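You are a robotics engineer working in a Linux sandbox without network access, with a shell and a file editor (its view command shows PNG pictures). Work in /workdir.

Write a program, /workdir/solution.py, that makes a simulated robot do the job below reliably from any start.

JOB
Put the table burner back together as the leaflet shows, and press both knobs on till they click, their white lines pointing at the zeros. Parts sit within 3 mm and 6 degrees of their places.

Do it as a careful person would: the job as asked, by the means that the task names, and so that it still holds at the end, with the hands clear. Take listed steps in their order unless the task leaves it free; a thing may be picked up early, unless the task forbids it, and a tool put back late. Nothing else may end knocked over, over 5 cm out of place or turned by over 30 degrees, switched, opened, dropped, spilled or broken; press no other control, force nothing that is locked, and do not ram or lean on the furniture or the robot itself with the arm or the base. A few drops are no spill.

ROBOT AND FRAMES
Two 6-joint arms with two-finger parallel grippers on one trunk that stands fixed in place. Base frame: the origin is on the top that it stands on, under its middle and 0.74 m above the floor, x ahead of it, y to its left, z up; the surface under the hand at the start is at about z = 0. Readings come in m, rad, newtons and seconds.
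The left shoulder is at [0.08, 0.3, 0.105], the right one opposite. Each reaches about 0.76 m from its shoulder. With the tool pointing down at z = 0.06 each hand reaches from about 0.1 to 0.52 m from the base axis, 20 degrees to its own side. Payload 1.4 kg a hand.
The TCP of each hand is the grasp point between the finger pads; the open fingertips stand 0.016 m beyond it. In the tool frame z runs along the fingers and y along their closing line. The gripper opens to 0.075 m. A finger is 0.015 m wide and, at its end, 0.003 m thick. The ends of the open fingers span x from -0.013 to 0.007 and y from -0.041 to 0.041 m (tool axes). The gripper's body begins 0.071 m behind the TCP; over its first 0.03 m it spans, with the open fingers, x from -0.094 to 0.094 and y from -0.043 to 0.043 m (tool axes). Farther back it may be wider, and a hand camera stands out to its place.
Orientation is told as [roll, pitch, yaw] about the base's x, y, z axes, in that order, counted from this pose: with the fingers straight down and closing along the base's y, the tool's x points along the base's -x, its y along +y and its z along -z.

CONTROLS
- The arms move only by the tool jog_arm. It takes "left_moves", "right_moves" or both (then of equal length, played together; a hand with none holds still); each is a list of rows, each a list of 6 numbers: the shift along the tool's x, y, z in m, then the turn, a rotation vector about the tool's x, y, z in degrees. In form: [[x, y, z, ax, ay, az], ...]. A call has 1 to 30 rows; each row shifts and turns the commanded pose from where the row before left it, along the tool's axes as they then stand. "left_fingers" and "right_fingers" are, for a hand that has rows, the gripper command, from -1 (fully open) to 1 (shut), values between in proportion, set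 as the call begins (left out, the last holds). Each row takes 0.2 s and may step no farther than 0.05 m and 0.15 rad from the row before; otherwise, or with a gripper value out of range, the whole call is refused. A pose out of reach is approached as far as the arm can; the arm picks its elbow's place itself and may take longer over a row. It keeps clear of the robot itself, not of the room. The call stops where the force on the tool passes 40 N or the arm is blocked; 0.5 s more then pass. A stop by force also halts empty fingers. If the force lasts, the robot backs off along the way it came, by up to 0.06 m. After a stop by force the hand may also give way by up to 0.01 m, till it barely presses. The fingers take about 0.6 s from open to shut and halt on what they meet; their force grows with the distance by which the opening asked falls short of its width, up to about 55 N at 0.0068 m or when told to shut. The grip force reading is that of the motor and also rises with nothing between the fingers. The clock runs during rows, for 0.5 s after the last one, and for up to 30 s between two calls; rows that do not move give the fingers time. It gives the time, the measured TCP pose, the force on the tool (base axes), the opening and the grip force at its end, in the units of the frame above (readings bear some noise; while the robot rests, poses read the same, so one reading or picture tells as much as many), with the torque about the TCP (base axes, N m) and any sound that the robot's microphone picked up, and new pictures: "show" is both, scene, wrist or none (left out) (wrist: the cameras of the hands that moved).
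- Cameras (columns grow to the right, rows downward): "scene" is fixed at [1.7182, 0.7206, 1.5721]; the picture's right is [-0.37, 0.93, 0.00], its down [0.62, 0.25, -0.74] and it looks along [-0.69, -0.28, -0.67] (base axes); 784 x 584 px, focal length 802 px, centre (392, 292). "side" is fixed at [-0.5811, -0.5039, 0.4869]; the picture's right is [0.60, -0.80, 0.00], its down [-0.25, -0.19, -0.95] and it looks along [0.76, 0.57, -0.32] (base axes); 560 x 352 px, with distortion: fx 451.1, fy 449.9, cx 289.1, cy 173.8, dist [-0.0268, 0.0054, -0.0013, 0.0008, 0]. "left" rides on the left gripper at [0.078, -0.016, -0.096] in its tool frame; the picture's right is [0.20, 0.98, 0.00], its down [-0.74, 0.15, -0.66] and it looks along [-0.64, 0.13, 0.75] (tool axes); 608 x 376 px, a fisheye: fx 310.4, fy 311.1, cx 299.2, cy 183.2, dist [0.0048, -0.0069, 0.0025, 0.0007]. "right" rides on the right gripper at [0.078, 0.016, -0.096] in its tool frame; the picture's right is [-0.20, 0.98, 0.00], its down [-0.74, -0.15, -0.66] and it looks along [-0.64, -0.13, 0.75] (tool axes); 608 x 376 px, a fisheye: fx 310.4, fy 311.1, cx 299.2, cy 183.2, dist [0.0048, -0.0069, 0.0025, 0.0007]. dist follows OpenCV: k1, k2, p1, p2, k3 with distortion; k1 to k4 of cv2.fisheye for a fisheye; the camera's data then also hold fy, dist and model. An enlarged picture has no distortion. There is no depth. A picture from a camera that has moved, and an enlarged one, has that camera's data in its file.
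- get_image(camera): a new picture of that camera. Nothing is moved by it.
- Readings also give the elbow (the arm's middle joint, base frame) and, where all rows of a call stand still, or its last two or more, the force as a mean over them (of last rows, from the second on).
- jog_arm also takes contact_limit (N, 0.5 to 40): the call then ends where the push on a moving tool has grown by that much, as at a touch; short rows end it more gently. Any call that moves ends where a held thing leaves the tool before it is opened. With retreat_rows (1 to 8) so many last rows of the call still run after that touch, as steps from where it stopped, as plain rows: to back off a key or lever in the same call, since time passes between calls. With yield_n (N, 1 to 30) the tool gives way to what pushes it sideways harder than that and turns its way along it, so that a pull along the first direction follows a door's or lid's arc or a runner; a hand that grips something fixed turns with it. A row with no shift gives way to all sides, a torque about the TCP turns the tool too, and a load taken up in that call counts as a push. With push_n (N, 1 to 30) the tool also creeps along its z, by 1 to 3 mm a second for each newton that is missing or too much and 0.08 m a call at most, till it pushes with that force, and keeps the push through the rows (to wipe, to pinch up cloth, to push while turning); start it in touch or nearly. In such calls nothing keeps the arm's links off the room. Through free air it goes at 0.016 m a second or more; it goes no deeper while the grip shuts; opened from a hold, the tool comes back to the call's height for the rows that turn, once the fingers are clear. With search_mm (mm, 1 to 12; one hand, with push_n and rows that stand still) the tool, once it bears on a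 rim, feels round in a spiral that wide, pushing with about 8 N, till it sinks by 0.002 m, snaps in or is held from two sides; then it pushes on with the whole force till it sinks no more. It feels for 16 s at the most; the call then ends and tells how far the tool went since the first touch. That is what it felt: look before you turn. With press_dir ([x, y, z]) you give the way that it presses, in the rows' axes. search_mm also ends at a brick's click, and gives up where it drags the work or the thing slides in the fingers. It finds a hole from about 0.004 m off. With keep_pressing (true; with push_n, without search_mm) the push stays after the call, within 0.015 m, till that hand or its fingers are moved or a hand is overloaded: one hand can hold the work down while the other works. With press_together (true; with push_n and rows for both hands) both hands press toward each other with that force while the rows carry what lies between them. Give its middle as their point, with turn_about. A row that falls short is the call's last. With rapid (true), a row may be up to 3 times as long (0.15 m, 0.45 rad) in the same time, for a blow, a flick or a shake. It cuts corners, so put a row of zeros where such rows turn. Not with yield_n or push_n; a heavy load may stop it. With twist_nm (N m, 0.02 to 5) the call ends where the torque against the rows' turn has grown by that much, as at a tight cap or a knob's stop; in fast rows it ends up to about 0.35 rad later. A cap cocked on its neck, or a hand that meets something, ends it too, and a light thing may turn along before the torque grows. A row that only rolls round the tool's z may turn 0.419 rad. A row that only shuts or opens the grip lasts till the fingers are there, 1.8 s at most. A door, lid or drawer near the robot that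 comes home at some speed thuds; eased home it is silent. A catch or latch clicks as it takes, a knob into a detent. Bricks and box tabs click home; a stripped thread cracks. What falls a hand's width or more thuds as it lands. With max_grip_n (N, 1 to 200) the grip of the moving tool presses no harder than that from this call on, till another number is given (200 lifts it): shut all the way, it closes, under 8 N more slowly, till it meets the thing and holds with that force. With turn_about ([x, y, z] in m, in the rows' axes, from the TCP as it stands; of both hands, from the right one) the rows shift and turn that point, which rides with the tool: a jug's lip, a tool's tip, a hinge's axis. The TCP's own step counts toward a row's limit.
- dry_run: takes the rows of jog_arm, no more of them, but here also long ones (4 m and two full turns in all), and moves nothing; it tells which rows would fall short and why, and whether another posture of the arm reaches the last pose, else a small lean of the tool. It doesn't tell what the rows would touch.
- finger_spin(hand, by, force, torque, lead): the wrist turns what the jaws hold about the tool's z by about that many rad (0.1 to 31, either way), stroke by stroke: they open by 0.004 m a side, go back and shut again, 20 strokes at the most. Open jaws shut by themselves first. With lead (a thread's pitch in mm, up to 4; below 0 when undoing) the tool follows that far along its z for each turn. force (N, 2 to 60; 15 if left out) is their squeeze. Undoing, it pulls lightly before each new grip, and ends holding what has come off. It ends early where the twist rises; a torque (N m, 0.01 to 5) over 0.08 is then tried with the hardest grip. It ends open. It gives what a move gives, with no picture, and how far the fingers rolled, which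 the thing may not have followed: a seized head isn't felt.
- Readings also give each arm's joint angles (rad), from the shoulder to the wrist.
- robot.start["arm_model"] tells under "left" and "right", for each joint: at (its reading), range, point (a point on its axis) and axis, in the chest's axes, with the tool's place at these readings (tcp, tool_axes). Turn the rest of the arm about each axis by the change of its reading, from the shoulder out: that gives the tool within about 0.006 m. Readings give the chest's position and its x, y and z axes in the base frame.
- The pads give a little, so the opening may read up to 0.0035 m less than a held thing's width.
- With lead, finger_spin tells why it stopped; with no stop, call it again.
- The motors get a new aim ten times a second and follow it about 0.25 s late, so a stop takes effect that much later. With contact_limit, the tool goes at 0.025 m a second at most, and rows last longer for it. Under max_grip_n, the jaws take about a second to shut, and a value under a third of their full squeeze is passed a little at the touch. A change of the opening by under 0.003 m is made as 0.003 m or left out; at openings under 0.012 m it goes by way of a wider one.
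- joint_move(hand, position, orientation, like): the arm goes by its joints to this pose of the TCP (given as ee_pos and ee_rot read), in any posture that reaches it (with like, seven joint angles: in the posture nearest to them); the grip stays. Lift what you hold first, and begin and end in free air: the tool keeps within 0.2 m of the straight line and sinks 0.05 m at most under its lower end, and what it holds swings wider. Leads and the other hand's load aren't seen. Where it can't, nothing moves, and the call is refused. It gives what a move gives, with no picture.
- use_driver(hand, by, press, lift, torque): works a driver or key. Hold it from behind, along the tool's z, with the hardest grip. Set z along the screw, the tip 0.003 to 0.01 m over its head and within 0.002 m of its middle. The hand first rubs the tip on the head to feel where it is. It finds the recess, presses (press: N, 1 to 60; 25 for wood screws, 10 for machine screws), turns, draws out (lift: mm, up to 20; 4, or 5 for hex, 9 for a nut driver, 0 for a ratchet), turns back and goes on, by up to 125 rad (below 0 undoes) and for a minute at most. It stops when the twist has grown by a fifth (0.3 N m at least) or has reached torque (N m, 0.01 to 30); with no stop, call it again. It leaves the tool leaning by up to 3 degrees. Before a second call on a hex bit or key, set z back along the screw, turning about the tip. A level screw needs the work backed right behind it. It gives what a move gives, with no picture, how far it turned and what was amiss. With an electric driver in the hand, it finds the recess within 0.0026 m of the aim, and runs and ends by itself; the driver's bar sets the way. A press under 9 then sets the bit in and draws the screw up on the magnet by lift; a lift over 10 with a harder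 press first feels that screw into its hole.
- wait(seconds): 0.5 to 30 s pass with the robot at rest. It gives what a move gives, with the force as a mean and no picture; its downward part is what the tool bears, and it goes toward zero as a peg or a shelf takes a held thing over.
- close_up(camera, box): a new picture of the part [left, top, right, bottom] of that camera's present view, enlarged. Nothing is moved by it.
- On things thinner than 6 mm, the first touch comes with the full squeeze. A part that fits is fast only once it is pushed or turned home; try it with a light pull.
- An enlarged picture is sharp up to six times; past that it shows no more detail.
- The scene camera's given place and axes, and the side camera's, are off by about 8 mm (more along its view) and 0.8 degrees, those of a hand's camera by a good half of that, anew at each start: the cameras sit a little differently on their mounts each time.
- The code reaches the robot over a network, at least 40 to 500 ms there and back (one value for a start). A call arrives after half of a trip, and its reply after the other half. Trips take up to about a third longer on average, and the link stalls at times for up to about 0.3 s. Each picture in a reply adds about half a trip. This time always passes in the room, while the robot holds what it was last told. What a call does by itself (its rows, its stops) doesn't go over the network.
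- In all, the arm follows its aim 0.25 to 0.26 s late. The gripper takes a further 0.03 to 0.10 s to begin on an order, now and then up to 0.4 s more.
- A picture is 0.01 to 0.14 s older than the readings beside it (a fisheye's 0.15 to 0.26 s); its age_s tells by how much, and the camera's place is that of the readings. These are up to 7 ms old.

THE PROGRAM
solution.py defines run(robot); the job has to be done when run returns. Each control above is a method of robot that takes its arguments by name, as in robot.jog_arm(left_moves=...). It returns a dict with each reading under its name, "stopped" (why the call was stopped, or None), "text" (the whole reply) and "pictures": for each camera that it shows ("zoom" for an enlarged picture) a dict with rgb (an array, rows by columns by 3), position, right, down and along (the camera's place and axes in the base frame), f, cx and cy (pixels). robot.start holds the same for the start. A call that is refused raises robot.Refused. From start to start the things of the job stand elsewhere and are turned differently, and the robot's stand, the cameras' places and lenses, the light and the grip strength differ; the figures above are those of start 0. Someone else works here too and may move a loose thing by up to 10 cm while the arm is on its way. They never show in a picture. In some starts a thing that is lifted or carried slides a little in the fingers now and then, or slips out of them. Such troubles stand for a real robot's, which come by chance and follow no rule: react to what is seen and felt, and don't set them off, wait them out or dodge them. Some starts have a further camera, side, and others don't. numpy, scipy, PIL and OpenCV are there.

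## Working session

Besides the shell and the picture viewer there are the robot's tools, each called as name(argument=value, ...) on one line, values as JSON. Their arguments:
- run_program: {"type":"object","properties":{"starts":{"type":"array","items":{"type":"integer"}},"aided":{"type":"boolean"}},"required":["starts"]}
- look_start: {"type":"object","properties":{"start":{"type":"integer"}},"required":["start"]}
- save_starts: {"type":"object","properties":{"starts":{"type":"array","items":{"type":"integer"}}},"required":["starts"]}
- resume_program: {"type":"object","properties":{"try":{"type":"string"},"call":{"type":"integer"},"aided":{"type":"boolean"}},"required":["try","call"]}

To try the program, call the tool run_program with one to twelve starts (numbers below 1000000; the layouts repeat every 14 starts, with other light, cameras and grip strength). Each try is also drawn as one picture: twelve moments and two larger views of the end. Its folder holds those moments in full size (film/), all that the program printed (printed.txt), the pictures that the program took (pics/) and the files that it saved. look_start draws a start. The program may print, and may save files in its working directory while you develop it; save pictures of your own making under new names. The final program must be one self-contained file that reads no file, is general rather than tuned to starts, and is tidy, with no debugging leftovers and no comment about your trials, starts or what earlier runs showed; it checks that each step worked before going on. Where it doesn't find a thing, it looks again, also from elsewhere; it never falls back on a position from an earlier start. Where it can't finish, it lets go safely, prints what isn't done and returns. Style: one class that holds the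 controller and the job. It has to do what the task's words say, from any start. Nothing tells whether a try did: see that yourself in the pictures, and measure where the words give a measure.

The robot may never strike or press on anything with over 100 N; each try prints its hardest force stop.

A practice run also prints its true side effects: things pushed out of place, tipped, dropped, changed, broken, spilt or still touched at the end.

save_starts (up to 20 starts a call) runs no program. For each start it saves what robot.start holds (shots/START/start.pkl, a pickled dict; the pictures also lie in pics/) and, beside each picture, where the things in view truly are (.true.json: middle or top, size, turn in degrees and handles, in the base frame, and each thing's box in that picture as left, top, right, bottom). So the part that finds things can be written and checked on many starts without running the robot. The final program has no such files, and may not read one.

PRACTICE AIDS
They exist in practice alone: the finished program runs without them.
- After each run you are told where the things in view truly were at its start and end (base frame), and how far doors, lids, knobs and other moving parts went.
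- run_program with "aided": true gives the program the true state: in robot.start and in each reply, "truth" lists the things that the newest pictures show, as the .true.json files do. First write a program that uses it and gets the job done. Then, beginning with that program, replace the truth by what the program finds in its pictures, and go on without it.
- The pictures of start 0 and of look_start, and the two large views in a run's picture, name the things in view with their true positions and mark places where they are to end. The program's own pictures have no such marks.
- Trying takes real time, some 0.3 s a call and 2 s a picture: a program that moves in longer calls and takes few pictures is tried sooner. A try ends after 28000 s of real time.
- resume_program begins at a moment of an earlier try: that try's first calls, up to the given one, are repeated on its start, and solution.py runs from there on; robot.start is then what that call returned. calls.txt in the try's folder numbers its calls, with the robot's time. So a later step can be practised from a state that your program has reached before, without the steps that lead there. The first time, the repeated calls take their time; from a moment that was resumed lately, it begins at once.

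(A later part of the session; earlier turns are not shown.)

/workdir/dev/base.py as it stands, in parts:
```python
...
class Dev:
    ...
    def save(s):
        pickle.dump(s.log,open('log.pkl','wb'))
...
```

run_program(starts=[172,173,174,175,176,177,178,179,180,181,182,183])

```text
start 172: the program ran to its end; ended at 807 s after 461 calls; force stops 0; side effects: none; picture: runs/060_start172/film.png
truly, at the start (base frame, m): table burner middle [0.263, 0.039, 0.033], turned 173.0 degrees; drip ring middle [0.272, 0.419, 0.011], turned -97.0 degrees; large burner body middle [0.448, 0.27, 0.022], turned -97.0 degrees; large flame crown middle [0.393, -0.218, 0.012], turned -96.0 degrees; large burner cap middle [0.281, 0.29, 0.011], turned -97.0 degrees; pan support middle [0.427, 0.396, 0.031], turned -97.0 degrees; drip ring middle [0.274, -0.334, 0.011], turned -96.0 degrees; small burner body middle [0.478, -0.227, 0.022], turned -96.0 degrees; small flame crown middle [0.363, 0.28, 0.012], turned -97.0 degrees; small burner cap middle [0.31, -0.21, 0.011], turned -96.0 degrees; pan support middle [0.43, -0.345, 0.031], turned -96.0 degrees; gas knob middle [0.217, 0.321, 0.016], turned -62.0 degrees; gas knob middle [0.249, -0.244, 0.016], turned -86.0 degrees; right burner tray middle [0.361, -0.29, 0.007], turned -96.0 degrees; left burner tray middle [0.347, 0.358, 0.007], turned -97.0 degrees; burner leaflet middle [0.639, 0.117, 0.133], turned -90.0 degrees
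truly, at the end (base frame, m): table burner middle [0.263, 0.039, 0.033], turned 173.0 degrees; drip ring middle [0.181, 0.02, 0.057], turned -128.0 degrees; large burner body middle [0.337, 0.003, 0.052], turned -149.0 degrees; large flame crown middle [0.337, 0.003, 0.073], turned 107.0 degrees; large burner cap middle [0.338, 0.002, 0.082], turned -164.0 degrees; pan support middle [0.183, 0.021, 0.071], turned -7.0 degrees; drip ring middle [0.336, 0.002, 0.057], turned -166.0 degrees; small burner body middle [0.183, 0.021, 0.052], turned 122.0 degrees; small flame crown middle [0.182, 0.021, 0.073], turned 38.0 degrees; small burner cap middle [0.182, 0.021, 0.082], turned -58.0 degrees; pan support middle [0.338, 0.002, 0.071], turned -7.0 degrees; gas knob middle [0.351, 0.109, 0.065], turned 172.0 degrees; gas knob middle [0.196, 0.128, 0.065], turned 173.0 degrees; red staff t-shirt middle [0.188, -0.587, 0.044], its own corners (two of the hem, then the upper outer ends) [[0.179, -0.493, 0.005], [0.207, -0.597, 0.002], [0.058, -0.506, 0.012], [0.247, -0.517, 0.001]], the middle of its top edge [0.155, -0.698, 0.005], 12% lying open; left burner tray middle [0.347, 0.358, 0.007], turned -97.0 degrees; right burner tray middle [0.361, -0.29, 0.007], turned -96.0 degrees
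Setback: the drip ring needs another grip.
Setback: the drip ring isn't where it was seen before.
Setback: the drip ring slipped out of the right hand.
Setback: the pan support isn't where it was seen before.
The burner is put together.

start 173: the program ran to its end; ended at 609 s after 411 calls; force stops 0; side effects: none; picture: runs/060_start173/film.png
truly, at the start (base frame, m): table burner middle [0.321, 0.044, 0.033], turned -130.0 degrees; drip ring middle [0.246, 0.455, 0.011], turned -86.0 degrees; large burner body middle [0.447, 0.342, 0.022], turned -86.0 degrees; large flame crown middle [0.385, -0.226, 0.012], turned -90.0 degrees; large burner cap middle [0.279, 0.33, 0.011], turned -86.0 degrees; pan support middle [0.403, 0.461, 0.031], turned -86.0 degrees; drip ring middle [0.277, -0.352, 0.011], turned -90.0 degrees; small burner body middle [0.47, -0.226, 0.022], turned -90.0 degrees; small flame crown middle [0.362, 0.336, 0.012], turned -86.0 degrees; small burner cap middle [0.302, -0.225, 0.011], turned -90.0 degrees; pan support middle [0.434, -0.348, 0.031], turned -90.0 degrees; gas knob middle [0.211, 0.348, 0.016], turned -51.0 degrees; gas knob middle [0.242, -0.268, 0.016], turned -171.0 degrees; right burner tray middle [0.359, -0.3, 0.007], turned -90.0 degrees; left burner tray middle [0.332, 0.409, 0.007], turned -86.0 degrees; burner leaflet middle [0.645, 0.028, 0.133], turned -90.0 degrees
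truly, at the end (base frame, m): table burner middle [0.321, 0.044, 0.033], turned -130.0 degrees; drip ring middle [0.393, 0.087, 0.057], turned 169.0 degrees; large burner body middle [0.393, 0.085, 0.052], turned 24.0 degrees; large flame crown middle [0.393, 0.085, 0.073], turned -10.0 degrees; large burner cap middle [0.392, 0.085, 0.082], turned -50.0 degrees; pan support middle [0.393, 0.085, 0.071], turned -131.0 degrees; drip ring middle [0.292, -0.034, 0.057], turned 50.0 degrees; small burner body middle [0.292, -0.033, 0.052], turned -55.0 degrees; small flame crown middle [0.292, -0.034, 0.073], turned 160.0 degrees; small burner cap middle [0.291, -0.034, 0.082], turned -115.0 degrees; pan support middle [0.292, -0.033, 0.071], turned -40.0 degrees; gas knob middle [0.31, 0.155, 0.065], turned -130.0 degrees; gas knob middle [0.21, 0.036, 0.065], turned -130.0 degrees; red staff t-shirt middle [0.188, -0.587, 0.044], its own corners (two of the hem, then the upper outer ends) [[0.179, -0.493, 0.005], [0.207, -0.597, 0.002], [0.058, -0.506, 0.012], [0.247, -0.517, 0.001]], the middle of its top edge [0.155, -0.698, 0.005], 12% lying open; left burner tray middle [0.332, 0.409, 0.007], turned -86.0 degrees; right burner tray middle [0.359, -0.3, 0.007], turned -90.0 degrees
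The burner is put together.

start 174: the program ran to its end; ended at 658 s after 401 calls; force stops 0; side effects: none; picture: runs/060_start174/film.png
truly, at the start (base frame, m): table burner middle [0.288, 0.021, 0.033], turned 21.0 degrees; drip ring middle [0.269, 0.41, 0.011], turned -87.0 degrees; large burner body middle [0.467, 0.293, 0.022], turned -87.0 degrees; large flame crown middle [0.401, -0.256, 0.012], turned -95.0 degrees; large burner cap middle [0.299, 0.285, 0.011], turned -87.0 degrees; pan support middle [0.427, 0.413, 0.031], turned -87.0 degrees; drip ring middle [0.283, -0.372, 0.011], turned -95.0 degrees; small burner body middle [0.486, -0.264, 0.022], turned -95.0 degrees; small flame crown middle [0.382, 0.289, 0.012], turned -87.0 degrees; small burner cap middle [0.319, -0.248, 0.011], turned -95.0 degrees; pan support middle [0.44, -0.382, 0.031], turned -95.0 degrees; gas knob middle [0.231, 0.304, 0.016], turned -52.0 degrees; gas knob middle [0.239, -0.251, 0.016], turned -126.0 degrees; right burner tray middle [0.369, -0.328, 0.007], turned -95.0 degrees; left burner tray middle [0.354, 0.362, 0.007], turned -87.0 degrees; burner leaflet middle [0.645, 0.05, 0.133], turned -90.0 degrees
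truly, at the end (base frame, m): table burner middle [0.288, 0.021, 0.033], turned 21.0 degrees; drip ring middle [0.351, 0.076, 0.057], turned 126.0 degrees; large burner body middle [0.206, 0.02, 0.052], turned 54.0 degrees; large flame crown middle [0.206, 0.019, 0.073], turned -14.0 degrees; large burner cap middle [0.205, 0.019, 0.082], turned 38.0 degrees; pan support middle [0.351, 0.076, 0.071], turned -159.0 degrees; drip ring middle [0.204, 0.02, 0.057], turned -56.0 degrees; small burner body middle [0.352, 0.075, 0.052], turned -45.0 degrees; small flame crown middle [0.352, 0.075, 0.073], turned -141.0 degrees; small burner cap middle [0.352, 0.076, 0.082], turned -105.0 degrees; pan support middle [0.206, 0.02, 0.071], turned 21.0 degrees; gas knob middle [0.389, -0.026, 0.065], turned 19.0 degrees; gas knob middle [0.243, -0.081, 0.065], turned 21.0 degrees; red staff t-shirt middle [0.188, -0.587, 0.044], its own corners (two of the hem, then the upper outer ends) [[0.179, -0.493, 0.005], [0.207, -0.597, 0.002], [0.058, -0.506, 0.012], [0.247, -0.517, 0.001]], the middle of its top edge [0.155, -0.698, 0.005], 12% lying open; left burner tray middle [0.354, 0.362, 0.007], turned -87.0 degrees; right burner tray middle [0.369, -0.328, 0.007], turned -95.0 degrees
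The burner is put together.

start 175: the program ran to its end; ended at 643 s after 405 calls; force stops 0; side effects: none; picture: runs/060_start175/film.png
truly, at the start (base frame, m): table burner middle [0.295, -0.06, 0.033], turned -140.0 degrees; drip ring middle [0.265, 0.409, 0.011], turned -102.0 degrees; large burner body middle [0.426, 0.245, 0.022], turned -102.0 degrees; large flame crown middle [0.4, -0.32, 0.012], turned -90.0 degrees; large burner cap middle [0.262, 0.28, 0.011], turned -102.0 degrees; pan support middle [0.417, 0.371, 0.031], turned -102.0 degrees; drip ring middle [0.293, -0.447, 0.011], turned -90.0 degrees; small burner body middle [0.485, -0.32, 0.022], turned -90.0 degrees; small flame crown middle [0.343, 0.262, 0.012], turned -102.0 degrees; small burner cap middle [0.317, -0.32, 0.011], turned -90.0 degrees; pan support middle [0.45, -0.442, 0.031], turned -90.0 degrees; gas knob middle [0.201, 0.316, 0.016], turned -67.0 degrees; gas knob middle [0.171, -0.373, 0.012], turned 41.0 degrees; left burner tray middle [0.334, 0.341, 0.007], turned -102.0 degrees; right burner tray middle [0.375, -0.395, 0.007], turned -90.0 degrees; burner leaflet middle [0.645, -0.05, 0.133], turned -90.0 degrees
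truly, at the end (base frame, m): table burner middle [0.295, -0.06, 0.033], turned -140.0 degrees; drip ring middle [0.374, -0.03, 0.057], turned 100.0 degrees; large burner body middle [0.374, -0.031, 0.052], turned 177.0 degrees; large flame crown middle [0.374, -0.032, 0.073], turned -35.0 degrees; large burner cap middle [0.374, -0.031, 0.082], turned 132.0 degrees; pan support middle [0.374, -0.031, 0.071], turned 130.0 degrees; drip ring middle [0.253, -0.132, 0.057], turned 56.0 degrees; small burner body middle [0.253, -0.132, 0.052], turned 10.0 degrees; small flame crown middle [0.253, -0.132, 0.073], turned 177.0 degrees; small burner cap middle [0.253, -0.132, 0.082], turned 100.0 degrees; pan support middle [0.252, -0.132, 0.071], turned 40.0 degrees; gas knob middle [0.304, 0.051, 0.065], turned -141.0 degrees; gas knob middle [0.184, -0.048, 0.065], turned -141.0 degrees; left burner tray middle [0.334, 0.341, 0.007], turned -102.0 degrees; right burner tray middle [0.375, -0.395, 0.007], turned -90.0 degrees; red staff t-shirt middle [0.188, -0.687, 0.044], its own corners (two of the hem, then the upper outer ends) [[0.179, -0.593, 0.005], [0.207, -0.697, 0.002], [0.058, -0.606, 0.012], [0.247, -0.617, 0.001]], the middle of its top edge [0.155, -0.798, 0.005], 12% lying open
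The burner is put together.

start 176: the program ran to its end; ended at 687 s after 424 calls; force stops 0; side effects: none; picture: runs/060_start176/film.png
truly, at the start (base frame, m): table burner middle [0.289, 0.068, 0.033], turned -165.0 degrees; drip ring middle [0.282, 0.452, 0.011], turned -97.0 degrees; large burner body middle [0.457, 0.303, 0.022], turned -97.0 degrees; large flame crown middle [0.376, -0.225, 0.012], turned -89.0 degrees; large burner cap middle [0.291, 0.323, 0.011], turned -97.0 degrees; pan support middle [0.437, 0.428, 0.031], turned -97.0 degrees; drip ring middle [0.271, -0.354, 0.011], turned -89.0 degrees; small burner body middle [0.461, -0.224, 0.022], turned -89.0 degrees; small flame crown middle [0.373, 0.313, 0.012], turned -97.0 degrees; small burner cap middle [0.293, -0.226, 0.011], turned -89.0 degrees; pan support middle [0.428, -0.347, 0.031], turned -89.0 degrees; gas knob middle [0.227, 0.353, 0.016], turned -62.0 degrees; gas knob middle [0.233, -0.237, 0.016], turned -151.0 degrees; right burner tray middle [0.352, -0.301, 0.007], turned -89.0 degrees; left burner tray middle [0.357, 0.39, 0.007], turned -97.0 degrees; burner leaflet middle [0.645, 0.05, 0.133], turned -90.0 degrees
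truly, at the end (base frame, m): table burner middle [0.289, 0.068, 0.033], turned -165.0 degrees; drip ring middle [0.372, 0.061, 0.057], turned 106.0 degrees; large burner body middle [0.372, 0.06, 0.052], turned -142.0 degrees; large flame crown middle [0.373, 0.06, 0.073], turned 152.0 degrees; large burner cap middle [0.373, 0.06, 0.082], turned -172.0 degrees; pan support middle [0.371, 0.06, 0.071], turned -165.0 degrees; drip ring middle [0.219, 0.021, 0.057], turned -45.0 degrees; small burner body middle [0.221, 0.021, 0.052], turned -44.0 degrees; small flame crown middle [0.221, 0.021, 0.073], turned 9.0 degrees; small burner cap middle [0.22, 0.021, 0.082], turned -89.0 degrees; pan support middle [0.221, 0.021, 0.071], turned -75.0 degrees; gas knob middle [0.344, 0.165, 0.065], turned -166.0 degrees; gas knob middle [0.193, 0.125, 0.065], turned -165.0 degrees; red staff t-shirt middle [0.188, -0.587, 0.044], its own corners (two of the hem, then the upper outer ends) [[0.179, -0.493, 0.005], [0.207, -0.597, 0.002], [0.058, -0.506, 0.012], [0.247, -0.517, 0.001]], the middle of its top edge [0.155, -0.698, 0.005], 12% lying open; left burner tray middle [0.357, 0.39, 0.007], turned -97.0 degrees; right burner tray middle [0.352, -0.301, 0.007], turned -89.0 degrees
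Setback: the drip ring isn't where it was seen before.
The burner is put together.

start 177: the program ran to its end; ended at 959 s after 455 calls; force stops 0; side effects: none; picture: runs/060_start177/film.png
truly, at the start (base frame, m): table burner middle [0.26, -0.15, 0.033], turned 81.0 degrees; drip ring middle [0.316, 0.303, 0.011], turned -99.0 degrees; large burner body middle [0.485, 0.147, 0.022], turned -99.0 degrees; large flame crown middle [0.4, -0.42, 0.012], turned -90.0 degrees; large burner cap middle [0.319, 0.174, 0.011], turned -99.0 degrees; pan support middle [0.47, 0.273, 0.031], turned -99.0 degrees; drip ring middle [0.293, -0.547, 0.011], turned -90.0 degrees; small burner body middle [0.485, -0.42, 0.022], turned -90.0 degrees; small flame crown middle [0.401, 0.161, 0.012], turned -99.0 degrees; small burner cap middle [0.317, -0.42, 0.011], turned -90.0 degrees; pan support middle [0.45, -0.542, 0.031], turned -90.0 degrees; gas knob middle [0.257, 0.208, 0.016], turned -64.0 degrees; gas knob middle [0.059, -0.459, 0.012], turned 36.0 degrees; left burner tray middle [0.389, 0.239, 0.007], turned -99.0 degrees; right burner tray middle [0.375, -0.495, 0.007], turned -90.0 degrees; burner leaflet middle [0.645, -0.15, 0.133], turned -90.0 degrees
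truly, at the end (base frame, m): table burner middle [0.26, -0.15, 0.033], turned 81.0 degrees; drip ring middle [0.245, -0.068, 0.057], turned -161.0 degrees; large burner body middle [0.22, -0.223, 0.052], turned 172.0 degrees; large flame crown middle [0.22, -0.223, 0.073], turned -144.0 degrees; large burner cap middle [0.22, -0.223, 0.082], turned -170.0 degrees; pan support middle [0.245, -0.069, 0.071], turned 171.0 degrees; drip ring middle [0.219, -0.223, 0.057], turned -68.0 degrees; small burner body middle [0.245, -0.069, 0.052], turned -25.0 degrees; small flame crown middle [0.246, -0.069, 0.073], turned -170.0 degrees; small burner cap middle [0.245, -0.069, 0.082], turned 156.0 degrees; pan support middle [0.22, -0.223, 0.071], turned -9.0 degrees; gas knob middle [0.351, -0.086, 0.065], turned 81.0 degrees; gas knob middle [0.327, -0.24, 0.065], turned 82.0 degrees; right burner tray middle [0.375, -0.495, 0.007], turned -90.0 degrees; left burner tray middle [0.389, 0.239, 0.007], turned -99.0 degrees; red staff t-shirt middle [0.188, -0.787, 0.044], its own corners (two of the hem, then the upper outer ends) [[0.179, -0.693, 0.005], [0.207, -0.797, 0.002], [0.058, -0.706, 0.012], [0.247, -0.717, 0.001]], the middle of its top edge [0.155, -0.898, 0.005], 12% lying open
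Setback: the drip ring slipped out of the left hand.
The burner is put together.

start 178: the program ran to its end; ended at 814 s after 466 calls; force stops 0; side effects: none; picture: runs/060_start178/film.png
truly, at the start (base frame, m): table burner middle [0.338, 0.1, 0.033], turned -103.0 degrees; drip ring middle [0.274, 0.549, 0.011], turned -100.0 degrees; large burner body middle [0.44, 0.39, 0.022], turned -100.0 degrees; large flame crown middle [0.4, -0.17, 0.012], turned -90.0 degrees; large burner cap middle [0.275, 0.42, 0.011], turned -100.0 degrees; pan support middle [0.428, 0.516, 0.031], turned -100.0 degrees; drip ring middle [0.293, -0.297, 0.011], turned -90.0 degrees; small burner body middle [0.485, -0.17, 0.022], turned -90.0 degrees; small flame crown middle [0.357, 0.405, 0.012], turned -100.0 degrees; small burner cap middle [0.317, -0.17, 0.011], turned -90.0 degrees; pan support middle [0.45, -0.292, 0.031], turned -90.0 degrees; gas knob middle [0.213, 0.455, 0.016], turned -65.0 degrees; gas knob middle [0.168, -0.204, 0.012], turned -9.0 degrees; right burner tray middle [0.375, -0.245, 0.007], turned -90.0 degrees; left burner tray middle [0.345, 0.484, 0.007], turned -100.0 degrees; burner leaflet middle [0.645, 0.1, 0.133], turned -90.0 degrees
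truly, at the end (base frame, m): table burner middle [0.338, 0.1, 0.033], turned -103.0 degrees; drip ring middle [0.383, 0.171, 0.057], turned 167.0 degrees; large burner body middle [0.383, 0.169, 0.052], turned 35.0 degrees; large flame crown middle [0.383, 0.17, 0.073], turned 74.0 degrees; large burner cap middle [0.382, 0.169, 0.082], turned 36.0 degrees; pan support middle [0.382, 0.17, 0.071], turned 167.0 degrees; drip ring middle [0.347, 0.017, 0.057], turned 47.0 degrees; small burner body middle [0.347, 0.018, 0.052], turned -118.0 degrees; small flame crown middle [0.347, 0.018, 0.073], turned -127.0 degrees; small burner cap middle [0.348, 0.018, 0.082], turned -13.0 degrees; pan support middle [0.347, 0.018, 0.071], turned -13.0 degrees; gas knob middle [0.278, 0.195, 0.065], turned -103.0 degrees; gas knob middle [0.242, 0.043, 0.065], turned -104.0 degrees; red staff t-shirt middle [0.188, -0.537, 0.044], its own corners (two of the hem, then the upper outer ends) [[0.179, -0.443, 0.005], [0.207, -0.547, 0.002], [0.058, -0.456, 0.012], [0.247, -0.467, 0.001]], the middle of its top edge [0.155, -0.648, 0.005], 12% lying open; left burner tray middle [0.345, 0.484, 0.007], turned -100.0 degrees; right burner tray middle [0.375, -0.245, 0.007], turned -90.0 degrees
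Setback: the large flame crown slipped out of the right hand.
Setback: the large flame crown slipped out of the left hand.
The burner is put together.

start 179: the program ran to its end; ended at 841 s after 440 calls; force stops 0; side effects: none; picture: runs/060_start179/film.png
truly, at the start (base frame, m): table burner middle [0.276, 0.045, 0.033], turned -150.0 degrees; drip ring middle [0.276, 0.429, 0.011], turned -88.0 degrees; large burner body middle [0.473, 0.31, 0.022], turned -88.0 degrees; large flame crown middle [0.4, -0.22, 0.012], turned -90.0 degrees; large burner cap middle [0.305, 0.303, 0.011], turned -88.0 degrees; pan support middle [0.433, 0.43, 0.031], turned -88.0 degrees; drip ring middle [0.293, -0.347, 0.011], turned -90.0 degrees; small burner body middle [0.485, -0.22, 0.022], turned -90.0 degrees; small flame crown middle [0.388, 0.306, 0.012], turned -88.0 degrees; small burner cap middle [0.317, -0.22, 0.011], turned -90.0 degrees; pan support middle [0.45, -0.342, 0.031], turned -90.0 degrees; gas knob middle [0.237, 0.324, 0.016], turned -53.0 degrees; gas knob middle [0.156, -0.235, 0.012], turned -63.0 degrees; right burner tray middle [0.375, -0.295, 0.007], turned -90.0 degrees; left burner tray middle [0.36, 0.38, 0.007], turned -88.0 degrees; burner leaflet middle [0.645, 0.05, 0.133], turned -90.0 degrees
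truly, at the end (base frame, m): table burner middle [0.276, 0.045, 0.033], turned -150.0 degrees; drip ring middle [0.358, 0.06, 0.057], turned 134.0 degrees; large burner body middle [0.358, 0.059, 0.052], turned 91.0 degrees; large flame crown middle [0.358, 0.059, 0.073], turned -31.0 degrees; large burner cap middle [0.357, 0.059, 0.082], turned 63.0 degrees; pan support middle [0.359, 0.059, 0.071], turned -150.0 degrees; drip ring middle [0.221, -0.018, 0.057], turned -78.0 degrees; small burner body middle [0.222, -0.018, 0.052], turned -31.0 degrees; small flame crown middle [0.222, -0.018, 0.073], turned -135.0 degrees; small burner cap middle [0.223, -0.018, 0.082], turned -61.0 degrees; pan support middle [0.222, -0.018, 0.071], turned 30.0 degrees; gas knob middle [0.168, 0.076, 0.065], turned -150.0 degrees; gas knob middle [0.304, 0.153, 0.065], turned -151.0 degrees; red staff t-shirt middle [0.188, -0.587, 0.044], its own corners (two of the hem, then the upper outer ends) [[0.179, -0.493, 0.005], [0.207, -0.597, 0.002], [0.058, -0.506, 0.012], [0.247, -0.517, 0.001]], the middle of its top edge [0.155, -0.698, 0.005], 12% lying open; left burner tray middle [0.36, 0.38, 0.007], turned -88.0 degrees; right burner tray middle [0.375, -0.295, 0.007], turned -90.0 degrees
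Setback: the pan support slipped out of the left hand.
The burner is put together.

start 180: the program ran to its end; ended at 708 s after 436 calls; force stops 0; side effects: none; picture: runs/060_start180/film.png
truly, at the start (base frame, m): table burner middle [0.268, 0.093, 0.033], turned 167.0 degrees; drip ring middle [0.256, 0.481, 0.011], turned -91.0 degrees; large burner body middle [0.446, 0.351, 0.022], turned -91.0 degrees; large flame crown middle [0.382, -0.234, 0.012], turned -86.0 degrees; large burner cap middle [0.278, 0.354, 0.011], turned -91.0 degrees; pan support middle [0.412, 0.474, 0.031], turned -91.0 degrees; drip ring middle [0.284, -0.368, 0.011], turned -86.0 degrees; small burner body middle [0.467, -0.228, 0.022], turned -86.0 degrees; small flame crown middle [0.361, 0.353, 0.012], turned -91.0 degrees; small burner cap middle [0.299, -0.239, 0.011], turned -86.0 degrees; pan support middle [0.44, -0.352, 0.031], turned -86.0 degrees; gas knob middle [0.211, 0.378, 0.016], turned -56.0 degrees; gas knob middle [0.234, -0.267, 0.016], turned -121.0 degrees; right burner tray middle [0.362, -0.31, 0.007], turned -86.0 degrees; left burner tray middle [0.337, 0.428, 0.007], turned -91.0 degrees; burner leaflet middle [0.637, 0.068, 0.133], turned -87.0 degrees
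truly, at the end (base frame, m): table burner middle [0.268, 0.093, 0.033], turned 167.0 degrees; drip ring middle [0.338, 0.049, 0.057], turned 167.0 degrees; large burner body middle [0.338, 0.047, 0.052], turned -180.0 degrees; large flame crown middle [0.339, 0.047, 0.073], turned -24.0 degrees; large burner cap middle [0.339, 0.048, 0.082], turned 16.0 degrees; pan support middle [0.185, 0.083, 0.071], turned 167.0 degrees; drip ring middle [0.185, 0.083, 0.057], turned -54.0 degrees; small burner body middle [0.186, 0.083, 0.052], turned -27.0 degrees; small flame crown middle [0.186, 0.084, 0.073], turned -134.0 degrees; small burner cap middle [0.185, 0.083, 0.082], turned -99.0 degrees; pan support middle [0.338, 0.048, 0.071], turned -13.0 degrees; gas knob middle [0.21, 0.188, 0.065], turned 167.0 degrees; gas knob middle [0.362, 0.153, 0.065], turned 167.0 degrees; left burner tray middle [0.337, 0.428, 0.007], turned -91.0 degrees; red staff t-shirt middle [0.188, -0.587, 0.044], its own corners (two of the hem, then the upper outer ends) [[0.179, -0.493, 0.005], [0.207, -0.597, 0.002], [0.058, -0.506, 0.012], [0.247, -0.517, 0.001]], the middle of its top edge [0.155, -0.698, 0.005], 12% lying open; right burner tray middle [0.362, -0.31, 0.007], turned -86.0 degrees
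Setback: the small flame crown isn't where it was seen before.
The burner is put together.

start 181: the program ran to its end; ended at 712 s after 420 calls; force stops 0; side effects: none; picture: runs/060_start181/film.png
truly, at the start (base frame, m): table burner middle [0.296, 0.051, 0.033], turned 166.0 degrees; drip ring middle [0.221, 0.47, 0.011], turned -90.0 degrees; large burner body middle [0.414, 0.344, 0.022], turned -90.0 degrees; large flame crown middle [0.339, -0.181, 0.012], turned -87.0 degrees; large burner cap middle [0.246, 0.343, 0.011], turned -90.0 degrees; pan support middle [0.378, 0.465, 0.031], turned -90.0 degrees; drip ring middle [0.238, -0.313, 0.011], turned -87.0 degrees; small burner body middle [0.424, -0.177, 0.022], turned -87.0 degrees; small flame crown middle [0.329, 0.343, 0.012], turned -90.0 degrees; small burner cap middle [0.256, -0.185, 0.011], turned -87.0 degrees; pan support middle [0.395, -0.3, 0.031], turned -87.0 degrees; gas knob middle [0.179, 0.366, 0.016], turned -55.0 degrees; gas knob middle [0.183, -0.199, 0.016], turned -144.0 degrees; right burner tray middle [0.318, -0.257, 0.007], turned -87.0 degrees; left burner tray middle [0.304, 0.418, 0.007], turned -90.0 degrees; burner leaflet middle [0.595, 0.1, 0.133], turned -90.0 degrees
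truly, at the end (base frame, m): table burner middle [0.296, 0.051, 0.033], turned 166.0 degrees; drip ring middle [0.214, 0.042, 0.057], turned 168.0 degrees; large burner body middle [0.365, 0.005, 0.052], turned -149.0 degrees; large flame crown middle [0.365, 0.005, 0.073], turned -130.0 degrees; large burner cap middle [0.365, 0.006, 0.082], turned 17.0 degrees; pan support middle [0.365, 0.004, 0.071], turned 166.0 degrees; drip ring middle [0.365, 0.004, 0.057], turned 68.0 degrees; pan support middle [0.214, 0.043, 0.071], turned -14.0 degrees; gas knob middle [0.392, 0.11, 0.065], turned 166.0 degrees; gas knob middle [0.24, 0.147, 0.065], turned 166.0 degrees; left burner tray middle [0.304, 0.418, 0.007], turned -90.0 degrees; red staff t-shirt middle [0.138, -0.537, 0.044], its own corners (two of the hem, then the upper outer ends) [[0.129, -0.443, 0.005], [0.157, -0.547, 0.002], [0.008, -0.456, 0.012], [0.197, -0.467, 0.001]], the middle of its top edge [0.105, -0.648, 0.005], 12% lying open; right burner tray middle [0.318, -0.257, 0.007], turned -87.0 degrees; wash arm middle [0.247, 0.448, -0.231], turned 0.0 degrees; left wash arm tray middle [0.247, 0.523, -0.241], turned -90.0 degrees; filter screen middle [0.317, 0.568, -0.237], turned -90.0 degrees
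The burner is put together.

start 182: the program ran to its end; ended at 733 s after 432 calls; force stops 0; side effects: none; picture: runs/060_start182/film.png
truly, at the start (base frame, m): table burner middle [0.29, 0.1, 0.033], turned -60.0 degrees; drip ring middle [0.241, 0.541, 0.011], turned -98.0 degrees; large burner body middle [0.413, 0.388, 0.022], turned -98.0 degrees; large flame crown middle [0.333, -0.173, 0.012], turned -89.0 degrees; large burner cap middle [0.247, 0.412, 0.011], turned -98.0 degrees; pan support middle [0.396, 0.514, 0.031], turned -98.0 degrees; drip ring middle [0.229, -0.302, 0.011], turned -89.0 degrees; small burner body middle [0.418, -0.171, 0.022], turned -89.0 degrees; small flame crown middle [0.329, 0.4, 0.012], turned -98.0 degrees; small burner cap middle [0.25, -0.174, 0.011], turned -89.0 degrees; pan support middle [0.385, -0.294, 0.031], turned -89.0 degrees; gas knob middle [0.184, 0.444, 0.016], turned -63.0 degrees; gas knob middle [0.184, -0.198, 0.016], turned -124.0 degrees; right burner tray middle [0.31, -0.248, 0.007], turned -89.0 degrees; left burner tray middle [0.315, 0.478, 0.007], turned -98.0 degrees; burner leaflet middle [0.595, 0.1, 0.133], turned -90.0 degrees
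truly, at the end (base frame, m): table burner middle [0.29, 0.1, 0.033], turned -60.0 degrees; drip ring middle [0.275, 0.183, 0.057], turned 165.0 degrees; large burner body middle [0.275, 0.182, 0.052], turned -113.0 degrees; large flame crown middle [0.276, 0.182, 0.073], turned -29.0 degrees; pan support middle [0.276, 0.182, 0.071], turned -150.0 degrees; drip ring middle [0.353, 0.045, 0.057], turned 65.0 degrees; small burner body middle [0.353, 0.046, 0.052], turned -45.0 degrees; small flame crown middle [0.353, 0.046, 0.073], turned 172.0 degrees; small burner cap middle [0.352, 0.046, 0.082], turned -134.0 degrees; pan support middle [0.352, 0.046, 0.071], turned -60.0 degrees; gas knob middle [0.182, 0.128, 0.065], turned -61.0 degrees; gas knob middle [0.259, -0.007, 0.065], turned -60.0 degrees; left burner tray middle [0.315, 0.478, 0.007], turned -98.0 degrees; red staff t-shirt middle [0.138, -0.537, 0.044], its own corners (two of the hem, then the upper outer ends) [[0.129, -0.443, 0.005], [0.157, -0.547, 0.002], [0.008, -0.456, 0.012], [0.197, -0.467, 0.001]], the middle of its top edge [0.105, -0.648, 0.005], 12% lying open; right burner tray middle [0.31, -0.248, 0.007], turned -89.0 degrees; left wash arm tray middle [0.247, 0.523, -0.241], turned -90.0 degrees
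The burner is put together.

start 183: the program ran to its end; ended at 702 s after 440 calls; force stops 0; side effects: none; picture: runs/060_start183/film.png
truly, at the start (base frame, m): table burner middle [0.309, 0.059, 0.033], turned -165.0 degrees; drip ring middle [0.269, 0.406, 0.011], turned -88.0 degrees; large burner body middle [0.466, 0.287, 0.022], turned -88.0 degrees; large flame crown middle [0.41, -0.247, 0.012], turned -86.0 degrees; large burner cap middle [0.298, 0.28, 0.011], turned -88.0 degrees; pan support middle [0.426, 0.408, 0.031], turned -88.0 degrees; drip ring middle [0.313, -0.382, 0.011], turned -86.0 degrees; small burner body middle [0.494, -0.24, 0.022], turned -86.0 degrees; small flame crown middle [0.381, 0.284, 0.012], turned -88.0 degrees; small burner cap middle [0.327, -0.253, 0.011], turned -86.0 degrees; pan support middle [0.469, -0.365, 0.031], turned -86.0 degrees; gas knob middle [0.231, 0.3, 0.016], turned -53.0 degrees; gas knob middle [0.144, -0.249, 0.012], turned 127.0 degrees; right burner tray middle [0.391, -0.324, 0.007], turned -86.0 degrees; left burner tray middle [0.353, 0.357, 0.007], turned -88.0 degrees; burner leaflet middle [0.645, 0.05, 0.133], turned -90.0 degrees
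truly, at the end (base frame, m): table burner middle [0.309, 0.059, 0.033], turned -165.0 degrees; drip ring middle [0.391, 0.054, 0.057], turned 134.0 degrees; large burner body middle [0.391, 0.052, 0.052], turned -74.0 degrees; large flame crown middle [0.392, 0.051, 0.073], turned -27.0 degrees; large burner cap middle [0.391, 0.052, 0.082], turned -43.0 degrees; pan support middle [0.392, 0.053, 0.071], turned -165.0 degrees; drip ring middle [0.24, 0.013, 0.057], turned -61.0 degrees; small burner body middle [0.241, 0.012, 0.052], turned 138.0 degrees; small flame crown middle [0.24, 0.012, 0.073], turned -164.0 degrees; small burner cap middle [0.241, 0.012, 0.082], turned 153.0 degrees; pan support middle [0.24, 0.013, 0.071], turned 15.0 degrees; gas knob middle [0.213, 0.117, 0.065], turned -165.0 degrees; gas knob middle [0.364, 0.157, 0.065], turned -164.0 degrees; red staff t-shirt middle [0.188, -0.587, 0.044], its own corners (two of the hem, then the upper outer ends) [[0.179, -0.493, 0.005], [0.207, -0.597, 0.002], [0.058, -0.506, 0.012], [0.247, -0.517, 0.001]], the middle of its top edge [0.155, -0.698, 0.005], 12% lying open; left burner tray middle [0.353, 0.357, 0.007], turned -88.0 degrees; right burner tray middle [0.391, -0.324, 0.007], turned -86.0 degrees
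The burner is put together.
```

View /workdir/runs/060_start181/film.png

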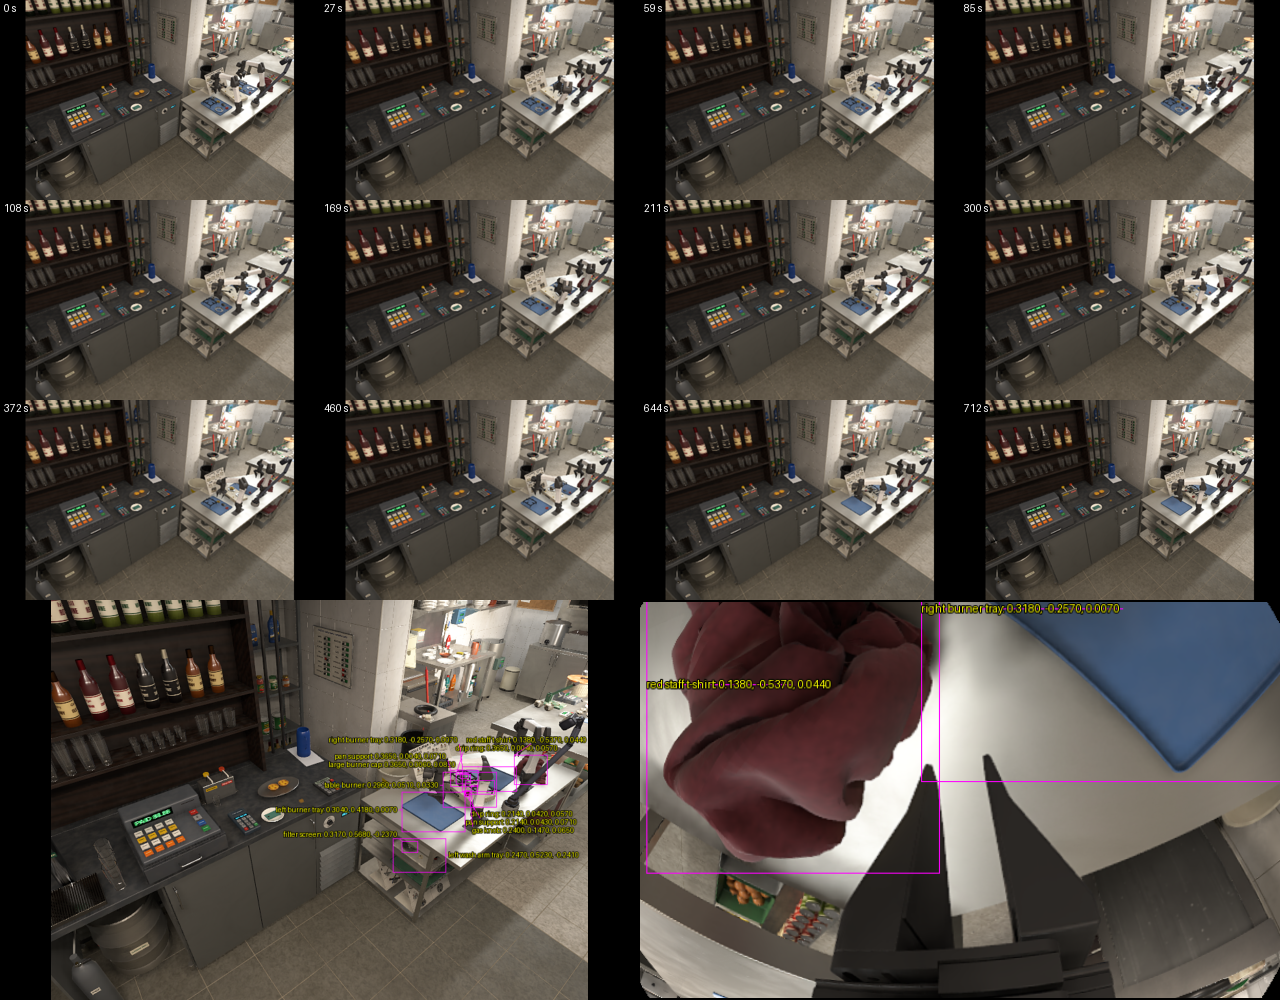

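View /workdir/runs/060_start182/film.png

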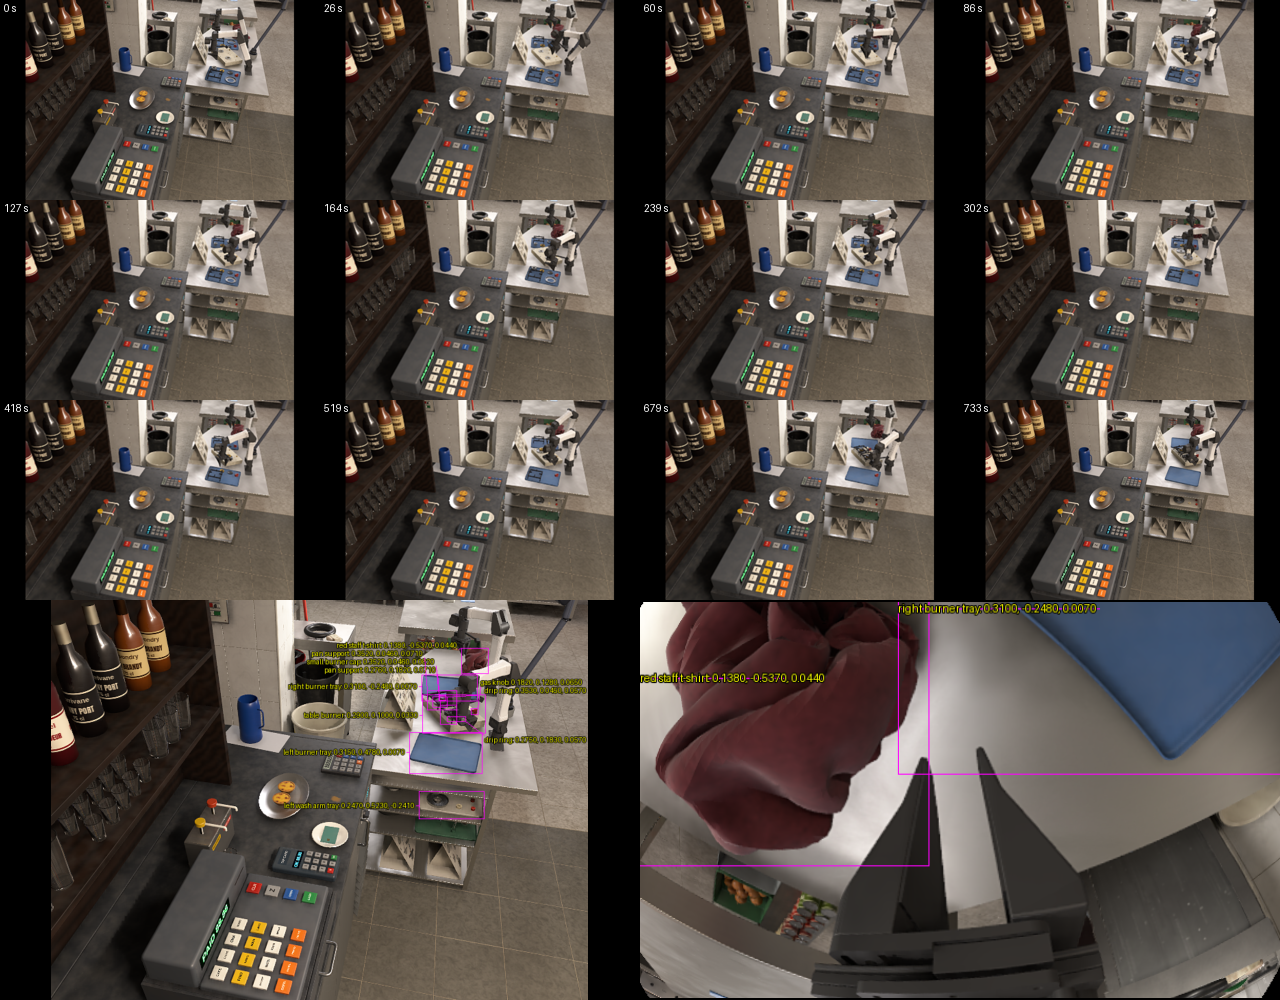

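```bash
cd /workdir && for s in 181 182; do ls runs/060_start$s; ls runs/060_start$s/film | tail -5; ls runs/060_start$s/pics | grep png | tail -12; done; ls dev | head -80
```

```text
calls.txt
film
film.png
pics
printed.txt
solution.py
07_300s.png
08_372s.png
09_460s.png
10_644s.png
11_712s.png
407_left.png
409_zoom.png
418_zoom.png
422_zoom.png
429_zoom.png
436_right.png
438_zoom.png
445_zoom.png
449_zoom.png
457_zoom.png
464_zoom.png
467_zoom.png
calls.txt
film
film.png
pics
printed.txt
solution.py
07_302s.png
08_418s.png
09_519s.png
10_679s.png
11_733s.png
424_right.png
426_zoom.png
434_zoom.png
438_zoom.png
445_zoom.png
452_left.png
454_zoom.png
461_zoom.png
465_zoom.png
472_zoom.png
477_zoom.png
480_zoom.png
a.txt
a1.py
a2.py
a3.py
a4.py
a5.py
a6.py
a7.py
all.pkl
b.txt
base.py
burner_fits.pkl
c1.txt
c16.py
c17.log
c17.py
c2.txt
cache
cal.py
cov.pkl
d1.py
d2.py
d3.py
d4.py
d5.py
d6.py
d7.py
d8.py
db.py
dr.py
e1.py
ed.py
fake.py
fits6.pkl
forces.py
g1.py
job_008_start1.pkl
job_008_start4.pkl
job_008_start9.pkl
kin.py
lay.py
m1.py
m2.py
m3.py
m4.py
m5.py
m6.py
m7.py
m8.py
meas.py
mk1.log
mk2.log
mkcache.py
mm.py
mont.py
mv.py
o.png
o1.txt
o2.txt
o3.txt
o7.png
odd.py
pics.py
rep.py
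s1.py
sol.py
sol_old.py
src_010
src_011
src_013
src_014
src_015
src_017
src_018
src_019
src_026
src_030
src_046
src_047
src_048
```

```bash
cd /workdir && python3 - <<'E'
from PIL import Image, ImageDraw
import glob
W,H=420,300
out=Image.new('RGB',(W*4,H*4))
for r,s in enumerate((181,182)):
    fs=sorted(glob.glob(f'runs/060_start{s}/pics/*.png'))[-8:]
    for i,f in enumerate(fs):
        im=Image.open(f).convert('RGB'); im.thumbnail((W,H))
        ImageDraw.Draw(im).text((3,3),f'{s} '+f.split('/')[-1],fill=(255,255,0))
        out.paste(im,((i%4)*W,(2*r+i//4)*H))
out.save('dev/end_181_182.png')
E
```

```text
(no output)
```

View /workdir/dev/end_181_182.png

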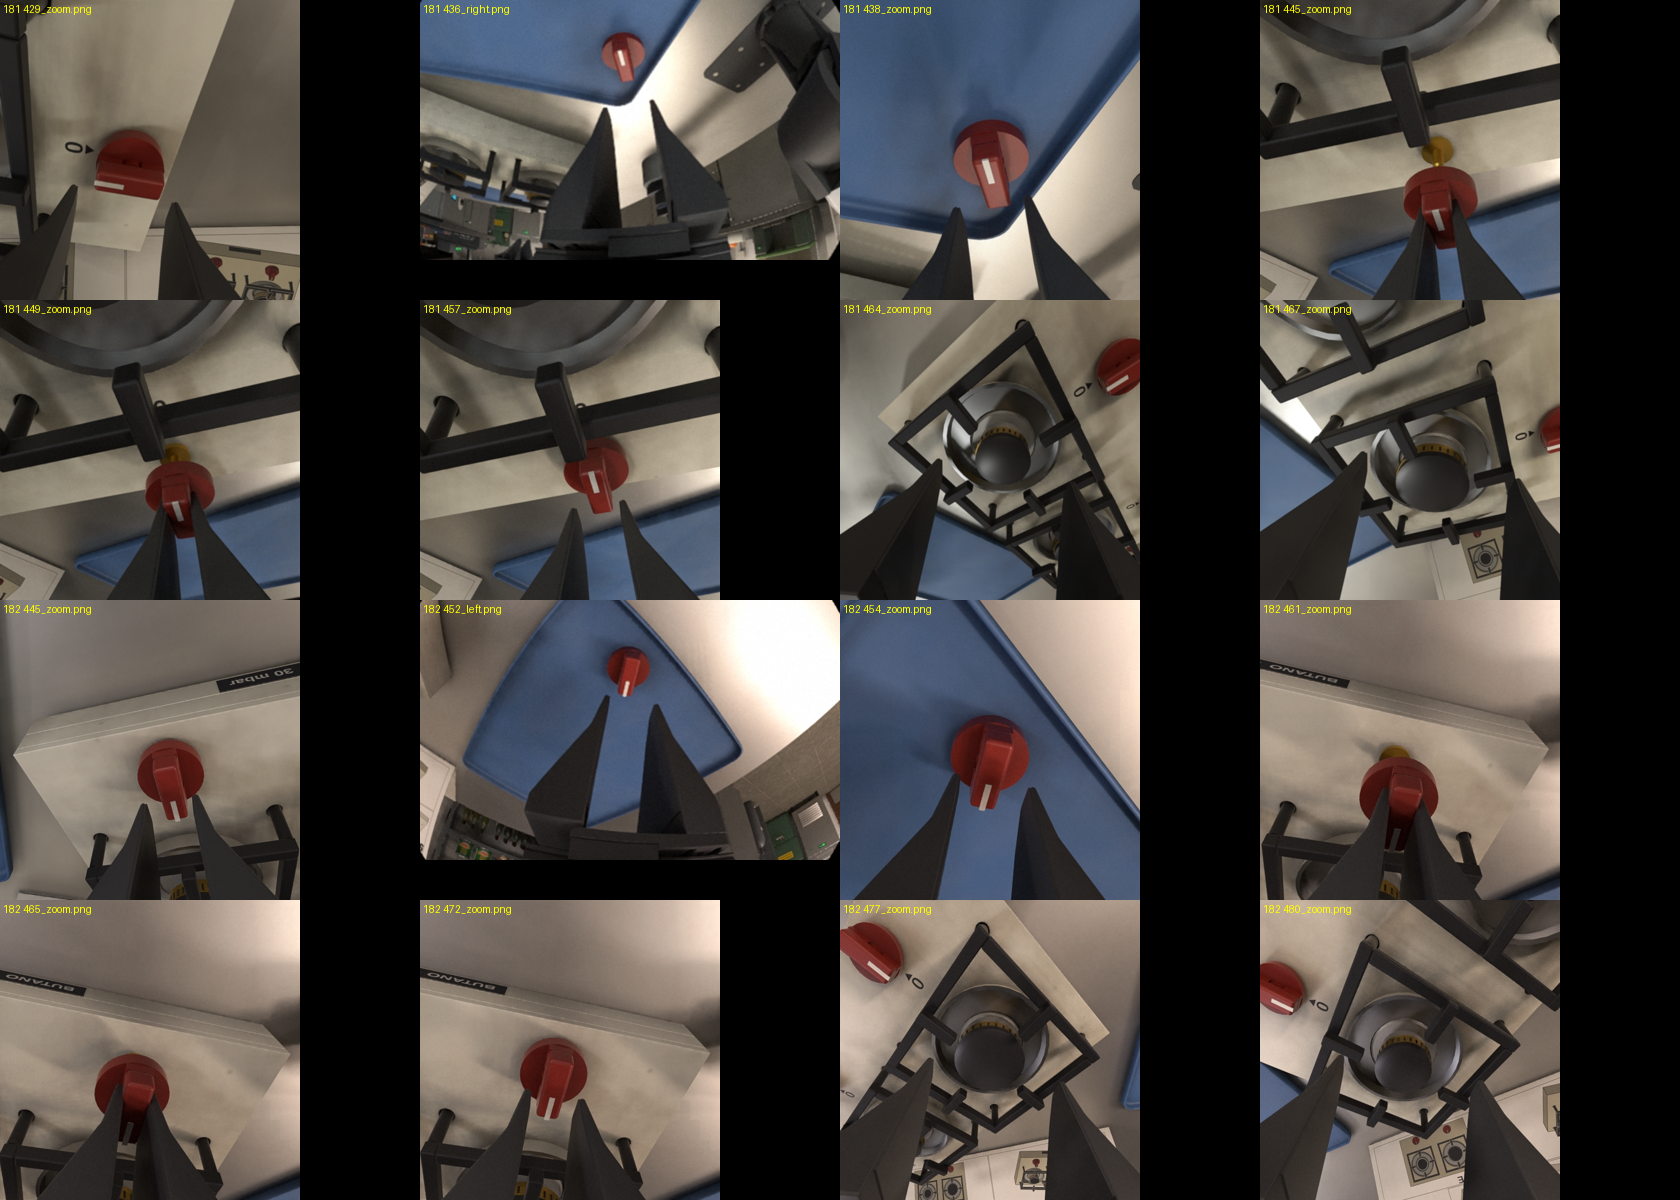

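```bash
cd /workdir && cmp solution.py runs/060_start183/solution.py && echo "same as run"; grep -nE "open\(|pickle|imwrite|\.save\(|truth|TODO|DEBUG|start [0-9]+|runs/" solution.py | head; grep -nE "^class |^def |^import |^from " solution.py | head -80; head -5 runs/060_start181/calls.txt; for s in $(seq 172 183); do echo -n "$s clicks: "; grep -ci click runs/060_start$s/calls.txt; done; grep -n -i "click" solution.py | head -20
```

```text
same as run
6:from contextlib import suppress
7:from itertools import combinations, islice, permutations, product
8:from types import SimpleNamespace as Record
10:import cv2
11:import numpy as np
12:from scipy.ndimage import zoom
13:from scipy.optimize import least_squares
14:from scipy.spatial import KDTree
15:from scipy.spatial.transform import Rotation
25:def turn(vector):
30:def turn_vector(matrix):
34:def pose(position=(0, 0, 0), axes=None):
42:def level_pose(position, yaw=0.0):
46:def inverse(frame):
50:def carry(frame, points):
55:def shifted(frame, shift):
59:def twist_pose(twist):
63:def pose_twist(frame):
67:def yaw_of(frame):
71:def tilt_of(frame):
75:def levelled(frame, limit):
80:def wrap(angle, period=2 * np.pi):
84:def heading(angle):
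88:def slants(tilts, step):
94:def distance(frame, other):
98:def spread_of(shift, angle):
103:def without(items, *gone):
109:def make_view(picture, gains=1):
122:def project(view, points):
133:def inside(view, pixels, margin=3):
138:def sample(image, pixels):
146:def edge_normals(view, points, tangents):
154:def edge_peaks(view, pixels, normals, reach):
172:def circle(radius, z, x=0, y=0):
178:def line(start, end, step=3.0, limb=0):
186:def join(*pieces):
192:def cylinder(radius, low, high, x=0, y=0, bore=-9):
198:def box(low, high, step=4.0):
208:def shape(*pieces):
224:def burner_shape():
236:def tray_shape():
242:def ring_shape():
247:def body_shape(radius, stem):
252:def crown_shape(radius):
257:def cap_shape(radius):
261:def support_shape():
272:def knob_shape():
284:def finger_corners(opening):
293:def make_grip(tool, width, tip, cost, firm):
298:def grips(width, tip, contact, yaw=0, cant=0, cost=0, leans=(0, 6, 12, 17, 22, 26, 34, -11, -22, -30), firm=True):
314:def rim_grips(width, height, leans, yaws=(0,), cost=0):
321:def part_kind(name, model, tint, face, top, seat, depth, places, turns, *grip_sets, rim=None):
372:def turned_like(kind, frame, other):
378:def blocked(solid, points, eye, skin=0.3 * MM):
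395:def clearance(solid, frame, points):
410:def finger_outlines(view, tool, opening):
417:def hand_mask(view, tool, opening, margin=7):
428:def facing_edges(model, eye):
440:def visible_edges(view, model, frame, screens=()):
448:def in_sight(view, points, screens=()):
458:def pixel_slopes(view, points, normals, pivot):
465:def match_peaks(offsets, strengths, expected, width):
472:def fit_shape(view, model, guess, spread, pivot=None, screens=(), draws=600):
524:def colour_gains(view, tool, opening):
531:def has_tint(rgb, tint):
538:def plane_ahead(view, height):
545:def plan_view(view, plane, half=0.3, cell=CELL):
554:def strongest(response, count, floor, apart=15):
559:def correlate(image, offsets, values):
568:def upright_patterns(kind, cell=CELL):
575:def toppled_patterns(kind, tilt):
582:def propose(view, kind, patterns, plane, half=0.3, cell=CELL):
605:def colours_at(view, points, screens=()):
609:def has_its_colour(view, part, screens=()):
614:def right_way_round(view, kind, frame):
623:def sight(view, kind, guess, spread, screens=(), any_way=False):
643:def shows(view, kind, frame, screens=()):
648:def clutter(view, part):
664:def find_parts(view, screens=(), known=()):
675:def find_strayed(view, kind, place, screens, possible):
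1 3.1 s jog_arm
2 4.2 s jog_arm
3 7.5 s jog_arm
4 8.7 s jog_arm
5 8.9 s get_image
172 clicks: 0
173 clicks: 0
174 clicks: 0
175 clicks: 0
176 clicks: 0
177 clicks: 0
178 clicks: 0
179 clicks: 0
180 clicks: 0
181 clicks: 0
182 clicks: 0
183 clicks: 0
1692:        """Presses straight down and eases off again, and tells whether something clicked."""
1698:        return "snap" in heard or "click" in heard
1710:            clicked = self.press(arm, 20) or self.press(arm, 30) or self.press(arm, 30, search_mm=5)
1711:            return clicked or self.measure(arm, seat)[2] < 1.5 * MM
```

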